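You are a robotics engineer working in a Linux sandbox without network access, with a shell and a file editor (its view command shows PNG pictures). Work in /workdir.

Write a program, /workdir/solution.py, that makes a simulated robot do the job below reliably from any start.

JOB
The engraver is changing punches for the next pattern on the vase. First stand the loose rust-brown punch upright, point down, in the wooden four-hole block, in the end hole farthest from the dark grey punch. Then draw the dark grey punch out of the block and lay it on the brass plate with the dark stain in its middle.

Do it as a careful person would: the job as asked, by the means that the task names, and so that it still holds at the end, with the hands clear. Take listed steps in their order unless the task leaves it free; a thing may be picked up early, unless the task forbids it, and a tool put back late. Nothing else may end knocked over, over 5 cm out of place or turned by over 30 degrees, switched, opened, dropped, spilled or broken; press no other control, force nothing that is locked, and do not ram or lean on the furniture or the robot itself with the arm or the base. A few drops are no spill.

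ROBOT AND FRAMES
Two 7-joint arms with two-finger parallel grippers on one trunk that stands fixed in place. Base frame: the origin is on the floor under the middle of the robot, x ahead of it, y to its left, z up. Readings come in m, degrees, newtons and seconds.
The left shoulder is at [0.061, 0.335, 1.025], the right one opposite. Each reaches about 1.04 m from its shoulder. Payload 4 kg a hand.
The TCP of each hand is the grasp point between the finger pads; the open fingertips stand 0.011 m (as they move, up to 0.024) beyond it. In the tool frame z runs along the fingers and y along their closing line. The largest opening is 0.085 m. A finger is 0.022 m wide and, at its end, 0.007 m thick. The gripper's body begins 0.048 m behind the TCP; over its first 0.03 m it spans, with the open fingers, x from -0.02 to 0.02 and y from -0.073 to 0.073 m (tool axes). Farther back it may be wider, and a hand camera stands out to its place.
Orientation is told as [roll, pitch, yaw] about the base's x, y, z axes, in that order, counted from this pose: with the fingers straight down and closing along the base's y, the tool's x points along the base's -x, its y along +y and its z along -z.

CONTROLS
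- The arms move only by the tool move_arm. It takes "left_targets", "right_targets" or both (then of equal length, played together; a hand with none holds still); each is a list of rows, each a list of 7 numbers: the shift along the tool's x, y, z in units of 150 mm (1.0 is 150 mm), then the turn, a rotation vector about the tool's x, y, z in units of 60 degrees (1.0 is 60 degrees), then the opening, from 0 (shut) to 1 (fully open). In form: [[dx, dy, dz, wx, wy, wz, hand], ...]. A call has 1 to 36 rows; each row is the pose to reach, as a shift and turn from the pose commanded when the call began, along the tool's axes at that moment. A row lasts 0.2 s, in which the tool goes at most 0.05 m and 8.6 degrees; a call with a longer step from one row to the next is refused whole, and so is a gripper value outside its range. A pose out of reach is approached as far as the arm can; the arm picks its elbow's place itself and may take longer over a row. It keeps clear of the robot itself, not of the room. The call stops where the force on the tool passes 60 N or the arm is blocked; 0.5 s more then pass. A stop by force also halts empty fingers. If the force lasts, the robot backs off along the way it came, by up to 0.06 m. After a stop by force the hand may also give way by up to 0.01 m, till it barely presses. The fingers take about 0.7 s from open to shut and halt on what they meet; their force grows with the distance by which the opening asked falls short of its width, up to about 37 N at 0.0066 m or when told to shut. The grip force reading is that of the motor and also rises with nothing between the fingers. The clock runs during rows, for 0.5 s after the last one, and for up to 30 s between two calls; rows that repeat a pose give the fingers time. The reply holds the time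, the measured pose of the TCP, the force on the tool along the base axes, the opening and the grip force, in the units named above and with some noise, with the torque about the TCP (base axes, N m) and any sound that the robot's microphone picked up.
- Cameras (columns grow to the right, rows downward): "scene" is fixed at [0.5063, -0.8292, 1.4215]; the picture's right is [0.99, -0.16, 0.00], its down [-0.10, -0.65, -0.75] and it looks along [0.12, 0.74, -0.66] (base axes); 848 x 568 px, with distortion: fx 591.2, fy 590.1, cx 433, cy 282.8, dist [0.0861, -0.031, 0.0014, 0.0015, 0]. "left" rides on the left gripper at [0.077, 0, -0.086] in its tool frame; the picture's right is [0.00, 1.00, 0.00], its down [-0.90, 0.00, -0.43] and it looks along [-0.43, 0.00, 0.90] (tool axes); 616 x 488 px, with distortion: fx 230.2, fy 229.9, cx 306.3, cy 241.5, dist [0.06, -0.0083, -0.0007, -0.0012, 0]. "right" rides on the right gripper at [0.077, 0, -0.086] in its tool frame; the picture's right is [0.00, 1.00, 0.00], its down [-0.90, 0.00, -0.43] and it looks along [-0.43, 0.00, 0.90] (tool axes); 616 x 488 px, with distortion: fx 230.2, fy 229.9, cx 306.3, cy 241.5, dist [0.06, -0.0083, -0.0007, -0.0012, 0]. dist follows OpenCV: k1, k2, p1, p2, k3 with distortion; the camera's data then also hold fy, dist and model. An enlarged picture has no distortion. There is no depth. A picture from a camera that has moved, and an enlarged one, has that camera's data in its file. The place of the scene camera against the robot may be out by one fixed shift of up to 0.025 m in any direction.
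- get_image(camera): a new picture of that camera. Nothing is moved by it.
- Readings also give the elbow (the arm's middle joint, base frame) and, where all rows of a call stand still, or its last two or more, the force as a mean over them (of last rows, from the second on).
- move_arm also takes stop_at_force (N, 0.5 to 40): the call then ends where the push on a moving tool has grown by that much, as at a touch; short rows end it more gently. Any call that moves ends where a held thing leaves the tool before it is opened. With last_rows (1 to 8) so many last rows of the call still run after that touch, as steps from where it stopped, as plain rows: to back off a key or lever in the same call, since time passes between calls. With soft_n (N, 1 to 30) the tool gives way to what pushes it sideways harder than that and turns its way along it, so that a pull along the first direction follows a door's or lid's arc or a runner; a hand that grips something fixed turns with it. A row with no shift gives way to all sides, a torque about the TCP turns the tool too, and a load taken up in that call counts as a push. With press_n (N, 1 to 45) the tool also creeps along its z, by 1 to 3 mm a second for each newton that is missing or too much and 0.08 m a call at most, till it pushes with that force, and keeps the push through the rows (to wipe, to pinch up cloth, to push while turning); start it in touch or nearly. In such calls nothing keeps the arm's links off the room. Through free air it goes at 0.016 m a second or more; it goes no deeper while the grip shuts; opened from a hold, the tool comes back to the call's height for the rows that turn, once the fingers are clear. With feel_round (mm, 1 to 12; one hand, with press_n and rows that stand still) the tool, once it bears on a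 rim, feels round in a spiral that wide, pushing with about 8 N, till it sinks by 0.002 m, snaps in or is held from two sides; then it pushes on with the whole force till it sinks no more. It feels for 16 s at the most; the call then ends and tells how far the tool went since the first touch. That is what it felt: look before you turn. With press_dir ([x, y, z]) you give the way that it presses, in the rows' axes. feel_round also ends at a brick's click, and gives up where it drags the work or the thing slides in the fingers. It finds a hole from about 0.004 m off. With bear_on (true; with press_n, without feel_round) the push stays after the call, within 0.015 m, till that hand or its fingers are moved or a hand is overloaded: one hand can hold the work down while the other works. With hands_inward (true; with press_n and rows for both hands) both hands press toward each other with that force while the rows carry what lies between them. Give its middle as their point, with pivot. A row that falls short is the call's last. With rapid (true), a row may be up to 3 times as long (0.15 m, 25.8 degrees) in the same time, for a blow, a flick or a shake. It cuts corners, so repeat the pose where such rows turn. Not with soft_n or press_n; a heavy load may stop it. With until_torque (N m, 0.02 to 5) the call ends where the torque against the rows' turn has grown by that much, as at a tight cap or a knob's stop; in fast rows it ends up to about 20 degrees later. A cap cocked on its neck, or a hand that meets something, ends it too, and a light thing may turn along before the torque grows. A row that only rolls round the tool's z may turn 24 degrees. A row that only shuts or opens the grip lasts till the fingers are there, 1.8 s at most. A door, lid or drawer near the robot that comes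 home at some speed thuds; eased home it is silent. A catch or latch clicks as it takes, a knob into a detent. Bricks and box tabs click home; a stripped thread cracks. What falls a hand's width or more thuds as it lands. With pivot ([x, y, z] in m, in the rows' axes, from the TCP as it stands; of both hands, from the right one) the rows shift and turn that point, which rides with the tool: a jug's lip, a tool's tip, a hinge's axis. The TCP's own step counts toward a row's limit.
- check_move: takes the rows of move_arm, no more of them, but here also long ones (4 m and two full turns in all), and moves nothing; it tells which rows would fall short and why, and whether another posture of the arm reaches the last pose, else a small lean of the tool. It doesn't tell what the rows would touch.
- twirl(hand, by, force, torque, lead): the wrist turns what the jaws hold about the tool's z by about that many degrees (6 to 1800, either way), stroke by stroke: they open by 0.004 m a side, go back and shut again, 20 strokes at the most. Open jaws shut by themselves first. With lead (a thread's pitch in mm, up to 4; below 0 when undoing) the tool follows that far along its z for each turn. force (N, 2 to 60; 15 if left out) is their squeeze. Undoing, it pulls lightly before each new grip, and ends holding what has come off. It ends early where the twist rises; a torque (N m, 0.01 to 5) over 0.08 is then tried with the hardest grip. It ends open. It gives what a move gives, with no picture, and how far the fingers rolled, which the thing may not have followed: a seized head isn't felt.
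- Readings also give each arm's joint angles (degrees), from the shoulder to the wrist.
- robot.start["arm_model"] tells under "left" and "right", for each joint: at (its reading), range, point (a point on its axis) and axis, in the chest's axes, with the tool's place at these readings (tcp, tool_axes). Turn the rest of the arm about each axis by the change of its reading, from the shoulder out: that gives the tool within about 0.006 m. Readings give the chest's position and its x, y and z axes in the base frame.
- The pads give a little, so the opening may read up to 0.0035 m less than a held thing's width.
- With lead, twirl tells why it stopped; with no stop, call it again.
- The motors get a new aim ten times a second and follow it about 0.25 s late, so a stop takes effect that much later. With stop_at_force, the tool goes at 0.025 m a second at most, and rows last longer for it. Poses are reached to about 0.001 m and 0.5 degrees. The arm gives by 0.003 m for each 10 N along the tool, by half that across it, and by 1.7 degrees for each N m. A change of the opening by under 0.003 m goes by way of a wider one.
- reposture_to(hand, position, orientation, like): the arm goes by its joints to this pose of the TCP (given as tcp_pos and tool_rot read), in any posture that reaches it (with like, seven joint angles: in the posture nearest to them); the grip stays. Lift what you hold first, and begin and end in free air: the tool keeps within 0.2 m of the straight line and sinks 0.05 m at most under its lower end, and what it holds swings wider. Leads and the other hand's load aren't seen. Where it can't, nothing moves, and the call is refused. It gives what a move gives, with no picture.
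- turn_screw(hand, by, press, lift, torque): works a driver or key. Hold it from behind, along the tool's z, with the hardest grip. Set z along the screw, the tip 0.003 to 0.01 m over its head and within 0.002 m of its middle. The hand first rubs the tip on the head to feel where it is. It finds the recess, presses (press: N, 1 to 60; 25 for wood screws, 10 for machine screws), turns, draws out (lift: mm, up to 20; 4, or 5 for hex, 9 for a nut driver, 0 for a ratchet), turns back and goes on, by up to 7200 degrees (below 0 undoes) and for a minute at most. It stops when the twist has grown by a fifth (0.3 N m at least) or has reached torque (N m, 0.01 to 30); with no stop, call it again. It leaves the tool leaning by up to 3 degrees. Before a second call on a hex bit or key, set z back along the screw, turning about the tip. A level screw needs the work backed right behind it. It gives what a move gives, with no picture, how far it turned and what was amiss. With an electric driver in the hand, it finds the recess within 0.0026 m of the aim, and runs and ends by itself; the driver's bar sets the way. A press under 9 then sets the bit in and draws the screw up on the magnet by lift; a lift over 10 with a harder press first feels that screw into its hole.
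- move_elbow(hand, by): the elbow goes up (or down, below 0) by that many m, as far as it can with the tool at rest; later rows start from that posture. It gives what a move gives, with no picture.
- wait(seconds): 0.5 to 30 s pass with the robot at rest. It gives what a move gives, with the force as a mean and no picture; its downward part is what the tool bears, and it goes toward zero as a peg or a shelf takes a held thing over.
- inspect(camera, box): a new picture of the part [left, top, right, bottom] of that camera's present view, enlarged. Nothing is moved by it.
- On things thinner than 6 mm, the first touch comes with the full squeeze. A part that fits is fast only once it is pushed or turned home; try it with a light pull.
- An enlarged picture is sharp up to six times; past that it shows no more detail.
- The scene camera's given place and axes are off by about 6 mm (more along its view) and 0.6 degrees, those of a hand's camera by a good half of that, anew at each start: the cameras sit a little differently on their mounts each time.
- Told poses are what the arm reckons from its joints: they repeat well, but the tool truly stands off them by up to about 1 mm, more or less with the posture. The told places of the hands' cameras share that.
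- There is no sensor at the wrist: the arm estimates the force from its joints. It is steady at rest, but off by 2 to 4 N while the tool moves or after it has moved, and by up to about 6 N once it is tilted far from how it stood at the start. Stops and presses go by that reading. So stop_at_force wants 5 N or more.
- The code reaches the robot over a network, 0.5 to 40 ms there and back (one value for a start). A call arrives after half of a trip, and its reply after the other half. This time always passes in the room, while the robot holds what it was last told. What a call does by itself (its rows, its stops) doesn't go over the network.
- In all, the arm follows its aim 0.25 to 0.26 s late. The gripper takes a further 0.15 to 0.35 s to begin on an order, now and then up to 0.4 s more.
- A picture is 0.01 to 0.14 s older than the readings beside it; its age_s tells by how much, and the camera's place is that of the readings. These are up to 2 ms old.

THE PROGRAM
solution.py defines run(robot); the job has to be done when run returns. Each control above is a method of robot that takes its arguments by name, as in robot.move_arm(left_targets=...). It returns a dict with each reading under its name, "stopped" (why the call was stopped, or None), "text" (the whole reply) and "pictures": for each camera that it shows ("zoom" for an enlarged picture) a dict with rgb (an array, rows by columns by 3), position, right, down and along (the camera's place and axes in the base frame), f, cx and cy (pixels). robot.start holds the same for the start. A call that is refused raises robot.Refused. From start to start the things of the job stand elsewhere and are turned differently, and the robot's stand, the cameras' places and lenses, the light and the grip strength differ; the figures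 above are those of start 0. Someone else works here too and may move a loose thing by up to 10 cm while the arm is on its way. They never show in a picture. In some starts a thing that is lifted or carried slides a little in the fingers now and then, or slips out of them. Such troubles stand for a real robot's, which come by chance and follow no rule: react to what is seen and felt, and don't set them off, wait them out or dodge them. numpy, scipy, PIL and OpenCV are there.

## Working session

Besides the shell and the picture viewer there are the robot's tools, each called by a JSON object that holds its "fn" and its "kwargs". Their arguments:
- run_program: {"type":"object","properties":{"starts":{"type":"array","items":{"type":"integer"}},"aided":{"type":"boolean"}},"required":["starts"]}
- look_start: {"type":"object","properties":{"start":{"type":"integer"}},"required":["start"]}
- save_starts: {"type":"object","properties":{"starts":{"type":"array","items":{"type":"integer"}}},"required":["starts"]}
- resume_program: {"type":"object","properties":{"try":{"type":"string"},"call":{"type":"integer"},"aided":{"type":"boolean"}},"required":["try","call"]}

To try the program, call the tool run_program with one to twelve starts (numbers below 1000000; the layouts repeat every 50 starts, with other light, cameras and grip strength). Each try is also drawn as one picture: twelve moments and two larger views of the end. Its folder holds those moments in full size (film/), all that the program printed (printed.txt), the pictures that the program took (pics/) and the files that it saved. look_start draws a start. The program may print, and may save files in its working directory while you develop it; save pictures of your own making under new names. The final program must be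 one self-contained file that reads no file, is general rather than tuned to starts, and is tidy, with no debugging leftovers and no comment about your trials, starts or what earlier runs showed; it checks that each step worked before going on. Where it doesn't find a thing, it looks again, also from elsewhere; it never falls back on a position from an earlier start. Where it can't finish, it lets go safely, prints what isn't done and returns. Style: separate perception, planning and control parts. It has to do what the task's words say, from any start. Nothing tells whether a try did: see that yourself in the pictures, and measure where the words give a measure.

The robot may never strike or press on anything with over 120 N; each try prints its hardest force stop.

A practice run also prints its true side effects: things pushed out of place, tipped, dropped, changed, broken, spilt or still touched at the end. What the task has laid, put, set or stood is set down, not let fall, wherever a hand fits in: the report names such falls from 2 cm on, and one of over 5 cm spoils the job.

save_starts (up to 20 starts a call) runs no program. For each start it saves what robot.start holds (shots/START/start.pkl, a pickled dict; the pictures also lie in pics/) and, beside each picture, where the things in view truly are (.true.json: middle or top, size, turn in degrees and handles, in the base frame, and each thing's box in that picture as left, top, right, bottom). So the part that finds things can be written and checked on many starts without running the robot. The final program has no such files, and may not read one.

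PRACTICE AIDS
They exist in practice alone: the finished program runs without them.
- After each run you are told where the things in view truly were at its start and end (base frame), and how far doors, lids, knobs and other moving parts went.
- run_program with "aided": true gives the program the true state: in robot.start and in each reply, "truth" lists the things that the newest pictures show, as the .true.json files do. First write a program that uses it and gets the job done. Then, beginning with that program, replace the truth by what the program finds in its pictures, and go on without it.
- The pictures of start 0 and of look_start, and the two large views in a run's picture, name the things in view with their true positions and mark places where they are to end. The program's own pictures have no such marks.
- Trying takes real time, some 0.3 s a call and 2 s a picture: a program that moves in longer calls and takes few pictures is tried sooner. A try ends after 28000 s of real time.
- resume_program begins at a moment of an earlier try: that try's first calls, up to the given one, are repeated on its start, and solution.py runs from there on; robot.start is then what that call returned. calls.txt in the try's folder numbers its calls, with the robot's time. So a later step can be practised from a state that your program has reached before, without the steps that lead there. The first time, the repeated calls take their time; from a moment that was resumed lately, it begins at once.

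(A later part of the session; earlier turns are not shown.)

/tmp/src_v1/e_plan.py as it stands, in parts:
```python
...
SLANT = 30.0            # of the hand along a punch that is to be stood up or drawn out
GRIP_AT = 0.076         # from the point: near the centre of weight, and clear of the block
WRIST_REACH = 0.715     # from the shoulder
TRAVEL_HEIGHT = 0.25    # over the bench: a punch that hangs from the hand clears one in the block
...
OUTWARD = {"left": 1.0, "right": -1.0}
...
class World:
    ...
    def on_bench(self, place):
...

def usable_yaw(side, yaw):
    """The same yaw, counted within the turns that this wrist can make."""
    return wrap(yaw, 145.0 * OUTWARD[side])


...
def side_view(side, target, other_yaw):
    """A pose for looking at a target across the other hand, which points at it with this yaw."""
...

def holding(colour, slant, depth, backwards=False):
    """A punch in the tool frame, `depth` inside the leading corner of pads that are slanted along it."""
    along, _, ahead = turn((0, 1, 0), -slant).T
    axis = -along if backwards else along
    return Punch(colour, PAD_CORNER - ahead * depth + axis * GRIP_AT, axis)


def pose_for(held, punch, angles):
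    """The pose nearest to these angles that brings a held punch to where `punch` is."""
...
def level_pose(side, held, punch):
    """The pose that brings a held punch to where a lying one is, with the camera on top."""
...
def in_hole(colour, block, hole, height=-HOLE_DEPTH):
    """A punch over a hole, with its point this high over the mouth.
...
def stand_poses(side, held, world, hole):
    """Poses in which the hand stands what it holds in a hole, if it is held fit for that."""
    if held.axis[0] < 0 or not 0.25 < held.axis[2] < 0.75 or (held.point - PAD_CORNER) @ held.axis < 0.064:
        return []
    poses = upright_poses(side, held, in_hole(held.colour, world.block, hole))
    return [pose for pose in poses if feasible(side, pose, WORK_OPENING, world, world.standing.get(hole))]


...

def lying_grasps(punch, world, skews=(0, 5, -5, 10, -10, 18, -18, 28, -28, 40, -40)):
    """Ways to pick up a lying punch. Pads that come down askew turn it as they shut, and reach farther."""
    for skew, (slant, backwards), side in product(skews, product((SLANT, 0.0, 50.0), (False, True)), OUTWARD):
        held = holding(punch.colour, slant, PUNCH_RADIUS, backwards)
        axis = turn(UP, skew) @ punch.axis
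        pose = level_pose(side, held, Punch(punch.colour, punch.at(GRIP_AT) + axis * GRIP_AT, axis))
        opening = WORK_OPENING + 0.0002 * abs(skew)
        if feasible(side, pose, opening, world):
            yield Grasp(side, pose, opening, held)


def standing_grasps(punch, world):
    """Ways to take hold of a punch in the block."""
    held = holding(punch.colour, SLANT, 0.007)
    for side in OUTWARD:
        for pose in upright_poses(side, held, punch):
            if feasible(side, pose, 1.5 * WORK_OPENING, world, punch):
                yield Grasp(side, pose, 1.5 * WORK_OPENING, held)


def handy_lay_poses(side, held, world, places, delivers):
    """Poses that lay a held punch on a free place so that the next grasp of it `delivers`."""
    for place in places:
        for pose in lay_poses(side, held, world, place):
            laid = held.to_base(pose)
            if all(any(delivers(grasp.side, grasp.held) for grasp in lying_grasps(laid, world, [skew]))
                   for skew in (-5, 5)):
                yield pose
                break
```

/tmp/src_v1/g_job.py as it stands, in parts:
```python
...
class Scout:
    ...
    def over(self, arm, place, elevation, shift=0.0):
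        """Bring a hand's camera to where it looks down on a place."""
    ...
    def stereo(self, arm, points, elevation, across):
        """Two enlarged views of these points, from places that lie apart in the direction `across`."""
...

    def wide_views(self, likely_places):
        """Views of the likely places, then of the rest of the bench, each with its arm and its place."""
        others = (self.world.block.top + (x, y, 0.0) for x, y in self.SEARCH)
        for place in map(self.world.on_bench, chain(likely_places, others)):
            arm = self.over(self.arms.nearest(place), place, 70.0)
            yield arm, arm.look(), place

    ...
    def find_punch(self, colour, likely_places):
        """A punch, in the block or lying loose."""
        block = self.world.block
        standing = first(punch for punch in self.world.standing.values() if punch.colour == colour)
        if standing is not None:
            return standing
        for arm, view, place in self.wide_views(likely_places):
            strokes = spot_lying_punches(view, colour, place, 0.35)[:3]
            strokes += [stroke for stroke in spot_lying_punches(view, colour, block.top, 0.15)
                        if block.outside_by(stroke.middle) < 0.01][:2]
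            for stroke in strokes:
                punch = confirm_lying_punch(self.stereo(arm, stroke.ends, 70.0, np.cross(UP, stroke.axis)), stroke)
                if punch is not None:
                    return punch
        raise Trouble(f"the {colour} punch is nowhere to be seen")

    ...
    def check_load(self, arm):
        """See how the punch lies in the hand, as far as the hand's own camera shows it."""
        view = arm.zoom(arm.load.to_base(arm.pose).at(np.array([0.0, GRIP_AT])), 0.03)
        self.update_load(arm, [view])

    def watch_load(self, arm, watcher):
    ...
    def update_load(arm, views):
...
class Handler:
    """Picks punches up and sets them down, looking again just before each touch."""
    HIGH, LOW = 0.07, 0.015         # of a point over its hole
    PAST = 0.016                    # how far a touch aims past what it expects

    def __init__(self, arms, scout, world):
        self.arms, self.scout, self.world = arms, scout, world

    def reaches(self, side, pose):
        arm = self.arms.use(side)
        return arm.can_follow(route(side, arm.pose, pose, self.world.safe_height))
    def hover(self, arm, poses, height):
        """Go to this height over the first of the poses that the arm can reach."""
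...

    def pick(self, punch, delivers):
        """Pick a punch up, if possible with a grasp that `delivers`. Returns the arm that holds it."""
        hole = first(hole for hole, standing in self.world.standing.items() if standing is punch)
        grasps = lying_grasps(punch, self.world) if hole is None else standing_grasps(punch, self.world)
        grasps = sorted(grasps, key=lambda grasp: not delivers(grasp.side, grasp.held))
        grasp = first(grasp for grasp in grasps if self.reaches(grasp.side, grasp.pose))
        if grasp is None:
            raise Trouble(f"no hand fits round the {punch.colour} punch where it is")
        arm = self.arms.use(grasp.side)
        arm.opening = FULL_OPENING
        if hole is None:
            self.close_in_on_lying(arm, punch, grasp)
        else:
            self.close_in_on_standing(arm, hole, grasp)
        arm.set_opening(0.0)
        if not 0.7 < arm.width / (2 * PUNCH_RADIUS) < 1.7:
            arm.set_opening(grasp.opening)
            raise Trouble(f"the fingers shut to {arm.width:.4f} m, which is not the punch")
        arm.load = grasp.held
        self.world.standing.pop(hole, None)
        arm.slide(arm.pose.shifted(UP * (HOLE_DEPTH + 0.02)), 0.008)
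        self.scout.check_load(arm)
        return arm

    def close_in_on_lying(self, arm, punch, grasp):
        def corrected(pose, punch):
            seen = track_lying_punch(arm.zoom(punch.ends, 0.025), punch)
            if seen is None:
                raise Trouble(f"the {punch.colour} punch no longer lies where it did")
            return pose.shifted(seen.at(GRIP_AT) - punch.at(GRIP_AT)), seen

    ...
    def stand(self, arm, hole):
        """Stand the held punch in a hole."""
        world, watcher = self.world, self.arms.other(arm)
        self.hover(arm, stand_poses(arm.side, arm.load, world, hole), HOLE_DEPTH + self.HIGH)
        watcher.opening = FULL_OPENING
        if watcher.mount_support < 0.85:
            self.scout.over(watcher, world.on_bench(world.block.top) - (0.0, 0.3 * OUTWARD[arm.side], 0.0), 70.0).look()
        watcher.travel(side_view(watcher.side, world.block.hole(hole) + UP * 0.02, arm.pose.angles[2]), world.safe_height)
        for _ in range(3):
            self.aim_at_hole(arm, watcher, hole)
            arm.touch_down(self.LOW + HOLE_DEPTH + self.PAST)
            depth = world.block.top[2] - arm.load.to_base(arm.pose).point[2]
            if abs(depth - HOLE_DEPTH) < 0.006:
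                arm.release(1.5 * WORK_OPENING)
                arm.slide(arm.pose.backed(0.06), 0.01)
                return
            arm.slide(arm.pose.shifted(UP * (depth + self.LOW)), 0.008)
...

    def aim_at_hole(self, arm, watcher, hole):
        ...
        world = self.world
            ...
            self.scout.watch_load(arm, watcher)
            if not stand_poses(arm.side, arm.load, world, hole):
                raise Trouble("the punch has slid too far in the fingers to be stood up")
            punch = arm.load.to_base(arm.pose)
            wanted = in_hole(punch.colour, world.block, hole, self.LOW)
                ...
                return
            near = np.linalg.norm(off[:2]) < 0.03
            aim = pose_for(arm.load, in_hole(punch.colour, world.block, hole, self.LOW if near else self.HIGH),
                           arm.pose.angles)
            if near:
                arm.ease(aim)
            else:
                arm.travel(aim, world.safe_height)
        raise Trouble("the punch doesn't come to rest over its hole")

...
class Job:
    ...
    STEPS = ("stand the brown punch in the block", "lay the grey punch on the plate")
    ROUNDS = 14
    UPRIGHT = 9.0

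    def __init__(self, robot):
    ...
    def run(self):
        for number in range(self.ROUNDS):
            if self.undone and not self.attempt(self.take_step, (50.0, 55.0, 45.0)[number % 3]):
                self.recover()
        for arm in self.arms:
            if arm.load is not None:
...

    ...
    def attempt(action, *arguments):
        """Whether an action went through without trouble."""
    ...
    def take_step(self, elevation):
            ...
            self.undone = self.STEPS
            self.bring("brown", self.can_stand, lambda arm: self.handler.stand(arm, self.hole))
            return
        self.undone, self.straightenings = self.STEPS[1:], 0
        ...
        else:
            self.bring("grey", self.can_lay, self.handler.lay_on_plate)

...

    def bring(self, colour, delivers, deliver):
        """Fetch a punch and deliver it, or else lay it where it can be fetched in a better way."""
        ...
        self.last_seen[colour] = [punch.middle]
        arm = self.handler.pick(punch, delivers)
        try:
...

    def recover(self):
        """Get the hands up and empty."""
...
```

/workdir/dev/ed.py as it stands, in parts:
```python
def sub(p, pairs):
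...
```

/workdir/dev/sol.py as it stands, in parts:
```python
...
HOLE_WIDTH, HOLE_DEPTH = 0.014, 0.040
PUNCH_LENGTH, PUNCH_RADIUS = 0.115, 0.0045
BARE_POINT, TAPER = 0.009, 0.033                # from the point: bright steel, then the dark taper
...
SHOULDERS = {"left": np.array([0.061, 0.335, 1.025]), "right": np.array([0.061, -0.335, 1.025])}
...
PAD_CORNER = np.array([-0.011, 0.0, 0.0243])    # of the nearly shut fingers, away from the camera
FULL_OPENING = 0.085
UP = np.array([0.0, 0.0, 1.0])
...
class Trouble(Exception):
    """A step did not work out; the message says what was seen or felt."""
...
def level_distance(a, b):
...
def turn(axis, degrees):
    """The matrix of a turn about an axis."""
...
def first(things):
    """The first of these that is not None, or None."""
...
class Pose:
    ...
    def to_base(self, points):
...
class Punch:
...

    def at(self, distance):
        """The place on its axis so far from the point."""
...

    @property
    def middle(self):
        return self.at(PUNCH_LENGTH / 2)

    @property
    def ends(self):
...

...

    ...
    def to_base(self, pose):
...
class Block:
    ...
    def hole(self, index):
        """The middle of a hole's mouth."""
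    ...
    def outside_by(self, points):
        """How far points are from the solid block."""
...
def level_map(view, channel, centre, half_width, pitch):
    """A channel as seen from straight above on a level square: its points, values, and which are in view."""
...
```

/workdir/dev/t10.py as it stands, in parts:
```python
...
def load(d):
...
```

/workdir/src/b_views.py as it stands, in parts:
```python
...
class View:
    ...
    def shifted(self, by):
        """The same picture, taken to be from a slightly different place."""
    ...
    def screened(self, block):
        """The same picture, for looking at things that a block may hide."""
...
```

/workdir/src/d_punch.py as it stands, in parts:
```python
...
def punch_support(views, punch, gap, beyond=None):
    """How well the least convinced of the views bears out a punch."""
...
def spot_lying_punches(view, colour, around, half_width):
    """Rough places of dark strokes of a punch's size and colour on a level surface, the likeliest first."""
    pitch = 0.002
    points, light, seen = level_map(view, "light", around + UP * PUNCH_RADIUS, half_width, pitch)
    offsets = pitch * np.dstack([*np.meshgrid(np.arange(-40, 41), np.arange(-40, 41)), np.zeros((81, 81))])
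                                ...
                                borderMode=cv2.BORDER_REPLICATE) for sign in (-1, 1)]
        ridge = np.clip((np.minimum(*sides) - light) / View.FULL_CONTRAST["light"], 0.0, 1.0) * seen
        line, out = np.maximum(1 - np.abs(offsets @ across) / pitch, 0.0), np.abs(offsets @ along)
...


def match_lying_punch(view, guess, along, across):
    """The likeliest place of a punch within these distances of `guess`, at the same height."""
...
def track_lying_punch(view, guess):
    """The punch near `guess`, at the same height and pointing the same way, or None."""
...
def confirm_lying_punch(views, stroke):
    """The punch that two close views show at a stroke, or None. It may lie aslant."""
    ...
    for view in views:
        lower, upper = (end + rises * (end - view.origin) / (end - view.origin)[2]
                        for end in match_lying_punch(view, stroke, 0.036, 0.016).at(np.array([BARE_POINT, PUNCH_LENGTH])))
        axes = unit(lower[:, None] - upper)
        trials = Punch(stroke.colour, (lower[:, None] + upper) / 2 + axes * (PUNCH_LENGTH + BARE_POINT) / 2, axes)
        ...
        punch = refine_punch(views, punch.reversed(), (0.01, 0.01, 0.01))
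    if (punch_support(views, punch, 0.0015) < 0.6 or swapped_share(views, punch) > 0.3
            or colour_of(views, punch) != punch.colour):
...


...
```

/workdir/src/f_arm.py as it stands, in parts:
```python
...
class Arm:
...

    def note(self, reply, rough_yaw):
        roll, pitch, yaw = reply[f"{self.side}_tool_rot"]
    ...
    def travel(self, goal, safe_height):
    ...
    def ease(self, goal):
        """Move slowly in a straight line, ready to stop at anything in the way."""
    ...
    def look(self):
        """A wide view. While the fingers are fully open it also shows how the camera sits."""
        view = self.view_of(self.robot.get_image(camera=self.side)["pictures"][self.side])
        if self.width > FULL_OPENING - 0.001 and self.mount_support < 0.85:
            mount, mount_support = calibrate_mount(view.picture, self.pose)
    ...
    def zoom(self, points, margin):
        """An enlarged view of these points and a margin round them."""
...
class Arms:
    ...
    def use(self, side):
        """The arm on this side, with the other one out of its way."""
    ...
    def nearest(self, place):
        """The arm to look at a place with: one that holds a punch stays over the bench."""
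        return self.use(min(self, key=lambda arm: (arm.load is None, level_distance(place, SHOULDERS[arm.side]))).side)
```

View /tmp/a.png

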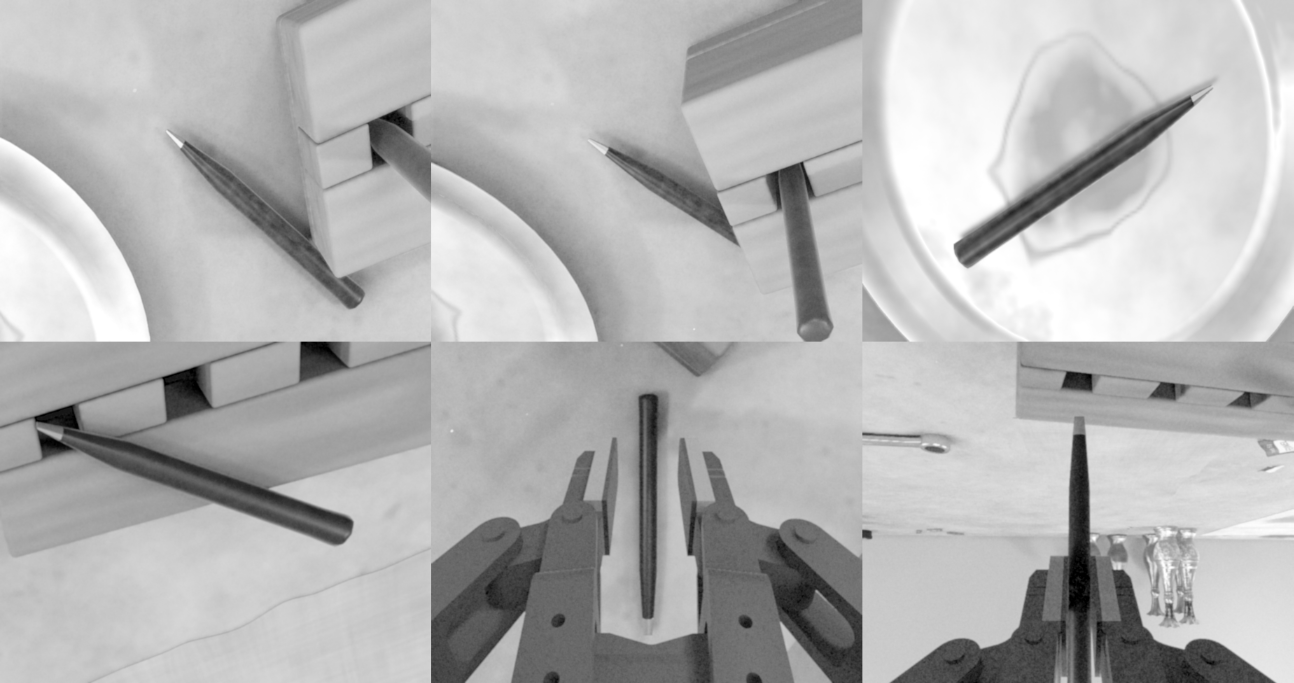

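```bash
cd /workdir/dev; python3 - <<'P'
from ed import sub
sub('src/d_punch.py',[
('points, light, seen = level_map(view, "light", around + UP * PUNCH_RADIUS','points, light, seen = level_map(view, f"not {colour}", around + UP * PUNCH_RADIUS'),
('View.FULL_CONTRAST["light"], 0.0, 1.0) * seen','View.FULL_CONTRAST[f"not {colour}"], 0.0, 1.0) * seen'),
('''        lower, upper = (end + rises * (end - view.origin) / (end - view.origin)[2]
                        for end in match_lying_punch(view, stroke, 0.036, 0.016).at(np.array([BARE_POINT, PUNCH_LENGTH])))
''','''        ends = match_lying_punch(view, stroke, 0.036, 0.016).at(np.array([BARE_POINT, PUNCH_LENGTH]))
        lower, upper = (end + rises * (end - view.origin) / (end - view.origin)[2] for end in ends)
'''),
('punch_support(views, punch, 0.0015) < 0.6 or','punch_support(views, punch, 0.0015) < 0.72 or'),
])
sub('src/e_plan.py',[
('''def holding(colour, slant, depth, backwards=False):
    """A punch in the tool frame, `depth` inside the leading corner of pads that are slanted along it."""
''','''def holding(colour, slant, depth, grip=GRIP_AT, backwards=False):
    """A punch in the tool frame, `depth` inside the leading corner of pads that are slanted along it."""
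'''),
('''    return Punch(colour, PAD_CORNER - ahead * depth + axis * GRIP_AT, axis)
''','''    return Punch(colour, PAD_CORNER - ahead * depth + axis * grip, axis)


def grip_of(held):
    """How far from its point a held punch is gripped."""
    return (held.point - PAD_CORNER) @ held.axis


def points_ahead(held):
    """Whether a held punch's point stands well out from the fingers, in sight of the hand's camera."""
    return held.axis[0] > 0 and grip_of(held) > 0.064
'''),
('''    if held.axis[0] < 0 or not 0.25 < held.axis[2] < 0.75 or (held.point - PAD_CORNER) @ held.axis < 0.064:
''','''    if not points_ahead(held) or not 0.25 < held.axis[2] < 0.75:
'''),
('''def lying_grasps(punch, world, skews=(0, 5, -5, 10, -10, 18, -18, 28, -28, 40, -40)):
    """Ways to pick up a lying punch. Pads that come down askew turn it as they shut, and reach farther."""
    for skew, (slant, backwards), side in product(skews, product((SLANT, 0.0, 50.0), (False, True)), OUTWARD):
        held = holding(punch.colour, slant, PUNCH_RADIUS, backwards)
        axis = turn(UP, skew) @ punch.axis
        pose = level_pose(side, held, Punch(punch.colour, punch.at(GRIP_AT) + axis * GRIP_AT, axis))
''','''def lying_grasps(punch, world, sides=tuple(OUTWARD), skews=SKEWS, grips=GRIPS):
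    """Ways to pick up a lying punch. Pads that come down askew turn it as they shut, and reach farther."""
    for skew, grip, slant, backwards, side in product(skews, grips, (SLANT, 0.0, 50.0), (False, True), sides):
        held = holding(punch.colour, slant, PUNCH_RADIUS, grip, backwards)
        axis = turn(UP, skew) @ punch.axis
        pose = level_pose(side, held, Punch(punch.colour, punch.at(grip) + axis * grip, axis))
'''),
('''def standing_grasps(punch, world):''','''def standing_grasps(punch, world, sides):'''),
('''    for side in OUTWARD:
        for pose in upright''','''    for side in sides:
        for pose in upright'''),
('''            if all(any(delivers(grasp.side, grasp.held) for grasp in lying_grasps(laid, world, [skew]))
                   for skew in (-5, 5)):
''','''            ways = (lying_grasps(laid, world, skews=[skew], grips=[GRIP_AT]) for skew in (-5, 5))
            if all(any(delivers(grasp.side, grasp.held) for grasp in grasps) for grasps in ways):
'''),
('''WRIST_REACH = 0.715 ''','''GRIPS = (GRIP_AT, 0.055, 0.095, 0.038)
SKEWS = (0, 5, -5, 10, -10, 18, -18, 28, -28, 40, -40)
WRIST_REACH = 0.715 '''),
('''def usable_yaw(side, yaw):''','''def sides_for(place):
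    """Both sides, that of the nearer shoulder first."""
    return sorted(OUTWARD, key=lambda side: level_distance(place, SHOULDERS[side]))


def usable_yaw(side, yaw):'''),
])
sub('src/f_arm.py',[
('''        return self.use(min(self, key=lambda arm: (arm.load is None, level_distance(place, SHOULDERS[arm.side]))).side)''',
'''        return self.use(min(sides_for(place), key=lambda side: self.by_side[side].load is None))'''),
])
sub('src/g_job.py',[
('''            strokes = spot_lying_punches(view, colour, place, 0.35)[:3]
            strokes += [stroke for stroke in spot_lying_punches(view, colour, block.top, 0.15)
                        if block.outside_by(stroke.middle) < 0.01][:2]
            for stroke in strokes:
                punch = confirm_lying_punch(self.stereo(arm, stroke.ends, 70.0, np.cross(UP, stroke.axis)), stroke)
''','''            strokes = spot_lying_punches(view.screened(block), colour, place, 0.35)[:3]
            strokes += [stroke for stroke in spot_lying_punches(view, colour, block.top, 0.15)
                        if block.outside_by(stroke.middle) < 0.03][:2]
            for stroke in strokes:
                views = self.stereo(arm, stroke.ends, 70.0, np.cross(UP, stroke.axis))
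                punch = confirm_lying_punch([view.screened(block) for view in views], stroke)
'''),
('''        view = arm.zoom(arm.load.to_base(arm.pose).at(np.array([0.0, GRIP_AT])), 0.03)
        self.update_load(arm, [view])
''','''        if points_ahead(arm.load):
            self.update_load(arm, [arm.zoom(arm.load.to_base(arm.pose).at(np.array([0.0, GRIP_AT])), 0.03)])
'''),
('HIGH, LOW = 0.07, 0.015 ','HIGH, LOW = 0.085, 0.015'),
('''    def pick(self, punch, delivers):''','''    def pick(self, punch, destination, delivers):'''),
('''        grasps = lying_grasps(punch, self.world) if hole is None else standing_grasps(punch, self.world)
        grasps = sorted(grasps, key=lambda grasp: not delivers(grasp.side, grasp.held))
        grasp = first(grasp for grasp in grasps if self.reaches(grasp.side, grasp.pose))
''','''        ways = lying_grasps if hole is None else standing_grasps
        grasps = list(ways(punch, self.world, sides_for((punch.middle + destination) / 2)))
        good = (grasp for grasp in grasps if delivers(grasp.side, grasp.held))
        grasp = first(grasp for grasp in chain(good, grasps) if self.reaches(grasp.side, grasp.pose))
'''),
('''track_lying_punch(arm.zoom(punch.ends, 0.025), punch)''','''track_lying_punch(arm.zoom(punch.ends, 0.025).screened(self.world.block), punch)'''),
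('''pose.shifted(seen.at(GRIP_AT) - punch.at(GRIP_AT)), seen''','''pose.shifted(seen.at(grip_of(grasp.held)) - punch.at(grip_of(grasp.held))), seen'''),
('''        watcher.travel(side_view(watcher.side, world.block.hole(hole) + UP * 0.02, arm.pose.angles[2]), world.safe_height)
        for _ in range(3):
''','''        self.scout.beside(watcher, arm, hole)
        for _ in range(3):
'''),
('''            if abs(depth - HOLE_DEPTH) < 0.006:''','''            if -0.006 < depth - HOLE_DEPTH < 0.009:'''),
('''            if not stand_poses(arm.side, arm.load, world, hole):
                raise Trouble("the punch has slid too far in the fingers to be stood up")
''','''            poses = stand_poses(arm.side, arm.load, world, hole)
            if not poses:
                raise Trouble("the punch can't be stood up as it now lies in the fingers")
'''),
('''            near = np.linalg.norm(off[:2]) < 0.03
            aim = pose_for(arm.load, in_hole(punch.colour, world.block, hole, self.LOW if near else self.HIGH),
                           arm.pose.angles)
            if near:
                arm.ease(aim)
            else:
                arm.travel(aim, world.safe_height)
''','''            if np.linalg.norm(off[:2]) < 0.03:
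                arm.ease(pose_for(arm.load, wanted, arm.pose.angles))
            else:
                self.hover(arm, poses, HOLE_DEPTH + self.HIGH)
                self.scout.beside(watcher, arm, hole)
'''),
('''    def wide_views(self''','''    def beside(self, watcher, arm, hole):
        """Bring the watcher's camera to where it sees a hole across the other hand."""
        target = self.world.block.hole(hole) + UP * 0.02
        watcher.opening = FULL_OPENING
        if not watcher.calibrated:
            self.over(watcher, self.world.on_bench(target + (0.0, 0.3 * OUTWARD[watcher.side], 0.0)), 70.0).look()
        watcher.travel(side_view(watcher.side, target, arm.pose.angles[2]), self.world.safe_height)

    def wide_views(self'''),
('''        watcher.opening = FULL_OPENING
        if watcher.mount_support < 0.85:
            self.scout.over(watcher, world.on_bench(world.block.top) - (0.0, 0.3 * OUTWARD[arm.side], 0.0), 70.0).look()
''',''),
('''            self.bring("brown", self.can_stand, lambda arm: self.handler.stand(arm, self.hole))
''','''            self.bring("brown", self.world.block.hole(self.hole), self.can_stand,
                       lambda arm: self.handler.stand(arm, self.hole))
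'''),
('self.bring("grey", self.can_lay','self.bring("grey", self.world.plate, self.can_lay'),
('def bring(self, colour, delivers, deliver):','def bring(self, colour, destination, delivers, deliver):'),
('self.handler.pick(punch, delivers)','self.handler.pick(punch, destination, delivers)'),
('''    ROUNDS = 14
''','''    ROUNDS = 14
    PATIENCE = 4        # rounds in a row that may end in trouble
'''),
('''        for number in range(self.ROUNDS):
            if self.undone and not self.attempt(self.take_step, (50.0, 55.0, 45.0)[number % 3]):
                self.recover()
''','''        failures = 0
        for number in range(self.ROUNDS):
            failures = 0 if self.attempt(self.take_step, (50.0, 55.0, 45.0)[number % 3]) else failures + 1
            if failures:
                self.recover()
            if not self.undone or failures > self.PATIENCE:
                break
'''),
])
sub('src/f_arm.py',[
('''    def note(self, reply''','''    @property
    def calibrated(self):
        return self.mount_support > 0.85

    def note(self, reply'''),
('and self.mount_support < 0.85:','and not self.calibrated:'),
])
P
./build.sh; OMP_NUM_THREADS=1 python3 t8.py 010 011 | sed 's/\[[^]]*\]//g' | grep -E "None|SPREAD"; cd ..; dev/mk.sh dev/sc_slip.py
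```

```text
010_start152 b1 0.4  | SPREAD 0.0011 | b2 1.0  | b2 0.4  | g1 0.1  | g1 0.1 
010_start356 b1 -0.2  | b2 -1.1  | b2 -1.1  | b2 -1.1  | b1 1.2  | SPREAD 0.0018 | b2 -1.4  | b2 -1.3  | b1 1.6  | b1 1.5 
1523 dev/sol.py
```

```bash
cd /workdir && ls && ls dev src && wc -l src/*.py dev/sol.py && cat dev/mk.sh dev/build.sh dev/wrap.py dev/sc_slip.py
```

```text
dev
pics
runs
shots
solution.py
src
start0
dev:
aided1.py
build.sh
col.py
core0.py
ed.py
fing.py
lib.py
lib0.py
m0.png
m1.png
m2.png
mk.sh
mont.py
mounts.pkl
prof.py
sc_release.py
sc_slip.py
show.py
sol.py
t1.py
t10.py
t2.py
t3.py
t4.py
t5.py
t6.py
t7.py
t8.py
t9.py
tab.py
wrap.py

src:
0_head.py
a_geometry.py
b_views.py
c_block.py
d_punch.py
e_plan.py
f_arm.py
g_job.py
    44 src/0_head.py
   162 src/a_geometry.py
   163 src/b_views.py
   172 src/c_block.py
   187 src/d_punch.py
   227 src/e_plan.py
   152 src/f_arm.py
   402 src/g_job.py
  1523 dev/sol.py
  3032 total
#!/bin/bash
cd /workdir; dev/build.sh; cat dev/sol.py dev/wrap.py $1 > solution.py; python3 -m pyflakes solution.py 2>/dev/null; python3 -c "import ast;ast.parse(open('solution.py').read())"; wc -l dev/sol.py
#!/bin/bash
cd /workdir/src; python3 - <<'P'
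import glob
open('/workdir/dev/sol.py','w').write('\n\n'.join(open(f).read().strip('\n')+'\n' for f in sorted(glob.glob('*.py'))))
P


# ---------------- development wrapper ----------------
import pickle as _pk, time as _tm, traceback as _tb
_run = run
class _Spy:
    def __init__(s, r):
        s._r = r; s.start = r.start; s.Refused = r.Refused; s.log = []; s.truth = {}; s.f = open('trace.txt', 'w'); s.n = 0; s.t = 0
    def say(s, *a): print(*a, file=s.f, flush=True)
    def __getattr__(s, name):
        def call(**kw):
            who = '<'.join(f.name for f in _tb.extract_stack()[-2:-9:-1] if f.name not in ('run', '<genexpr>', 'first', 'follow', 'move', '<listcomp>', '<lambda>', '<module>', 'attempt', 'take_step', '_scenario'))
            hook = globals().get('_hook')
            rep = (hook and hook(s, name, who, kw)) or getattr(s._r, name)(**kw); s.n += 1; s.t = rep.get('t', s.t)
            if name == 'move_arm':
                h = 'left' if 'left_targets' in kw else 'right'
                extra = [l for l in rep['text'].split('\n') if not l.startswith(('left_', 'right_', 't:', 'chest', 'left joints', 'right joints', 'stopped in'))]
                s.say(s.n, rep['t'], who, h, len(kw[h + '_targets']), rep[h + '_tcp_pos'], rep[h + '_tool_rot'], 'F', rep[h + '_ft_force'], 'w', rep[h + '_grip_width'], 'q', [round(q) for q in rep[h + '_joint angles']], 'e', np.round(rep[h + '_elbow'], 2).tolist(), (rep['stopped'] or '')[:110], extra or '')
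            elif name == 'reposture_to':
                h = kw['hand']; s.say(s.n, rep['t'], 'REPOSTURE', who, h, rep[h + '_tcp_pos'], rep[h + '_tool_rot'], [round(q) for q in rep[h + '_joint angles']], rep['stopped'])
            elif name == 'check_move': s.say(s.n, 'check', who, rep['text'][:160].replace('\n', ' | '))
            else:
                s.say(s.n, name, who, kw)
                s.log.append(dict(n=s.n, who=who, cam=kw.get('camera'), pic=list(rep['pictures'].values())[0]))
            for t in rep.get('truth') or []:
                o = s.truth.get(t['name'])
                if o and 'centre' in t and t['name'] in ('engraving punch', 'dot punch', 'punch block', 'tarnished brass plate', 'wooden beater') and np.linalg.norm(np.subtract(o['centre'], t['centre'])) > 0.0015:
                    s.say('      TRUE', t['name'], t['centre'], t.get('yaw'), t.get('tilt'))
                s.truth[t['name']] = t
            return rep
        return call
def _fmt(x):
    r = lambda v, k=4: np.round(v, k).tolist()
    if isinstance(x, Punch): return f'{x.colour} mid {r(x.middle)} pt {r(x.point)} ax {r(x.axis, 3)} lean {x.lean:.1f}' if x.point.ndim == 1 else 'trials'
    if isinstance(x, Block): return f'block {r(x.top)} {x.yaw:.1f}'
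    if isinstance(x, dict): return str({k: _fmt(v) for k, v in x.items()})
    if isinstance(x, (list, tuple)): return str([_fmt(v) for v in x[:4]])
    if isinstance(x, np.ndarray): return str(r(x))
    return str(x)
def run(robot):
    spy = _Spy(robot); G = globals(); orig = {}; calls = []
    def watch(name):
        f = orig[name] = G[name]
        def g(*a, **k):
            out = f(*a, **k); spy.say('    ', name, _fmt(out))
            return out
        G[name] = g
    for n in ('calibrate_mount', 'refine_block', 'spot_blocks', 'find_plate', 'refine_plate', 'spot_lying_punches', 'track_lying_punch', 'confirm_lying_punch', 'find_standing_punches', 'track_standing_punch', 'find_held_punch'): watch(n)
    _p = print
    def loud(*a, **k):
        _p(*a, **k)
        if 'file' not in k: _p('PRINT', *a, file=spy.f, flush=True)
    G['print'] = loud
    try: (G.get('_scenario') or _run)(spy)
    finally:
        G.update(orig); del G['print']
        _pk.dump(spy.log, open('log.pkl', 'wb')); print('calls', spy.n, 'time', spy.t)
import zlib
_S = {}
def _hook(spy, name, who, kw):
    if not _S:
        rng = np.random.default_rng(zlib.crc32(spy.start['pictures']['scene']['rgb'].tobytes()))
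        _S['b'] = [str(rng.choice(['slide<pick', 'travel<hover<stand', 'travel<hover<stand', 'travel<hover<stand', 'ease<aim_at_hole'])), rng.random()]
        _S['g'] = [str(rng.choice(['slide<pick', 'travel<hover<lay_on', 'travel<hover<lay_on', 'travel<hover<lay_on'])), rng.random()]
        _S['stood'] = False
        print(_S)
    if name != 'move_arm': return None
    if who.startswith('set_opening<release<stand'): _S['stood'] = True
    key = 'g' if _S['stood'] else 'b'
    if _S[key] and who.startswith(_S[key][0]):
        share = _S[key][1]; _S[key] = None
        h = 'left_targets' if 'left_targets' in kw else 'right_targets'
        rows = kw[h][:max(1, int(share * len(kw[h])))]
        rows += [rows[-1][:6] + [0.2]] * 3 if len(rows) <= 33 else []
        spy._r.move_arm(**{h: rows})
        spy._r.move_arm(**{h: [[0, 0, 0, 0, 0, 0, 0.25]] * 4})
        rep = spy._r.move_arm(**{h: [[0, 0, 0, 0, 0, 0, 0]] * 4})
        print('SLIP', key, np.round(rep[h[:-7] + 'tcp_pos'], 2).tolist())
        rep['stopped'] = 'emulated slip'
        return rep
```

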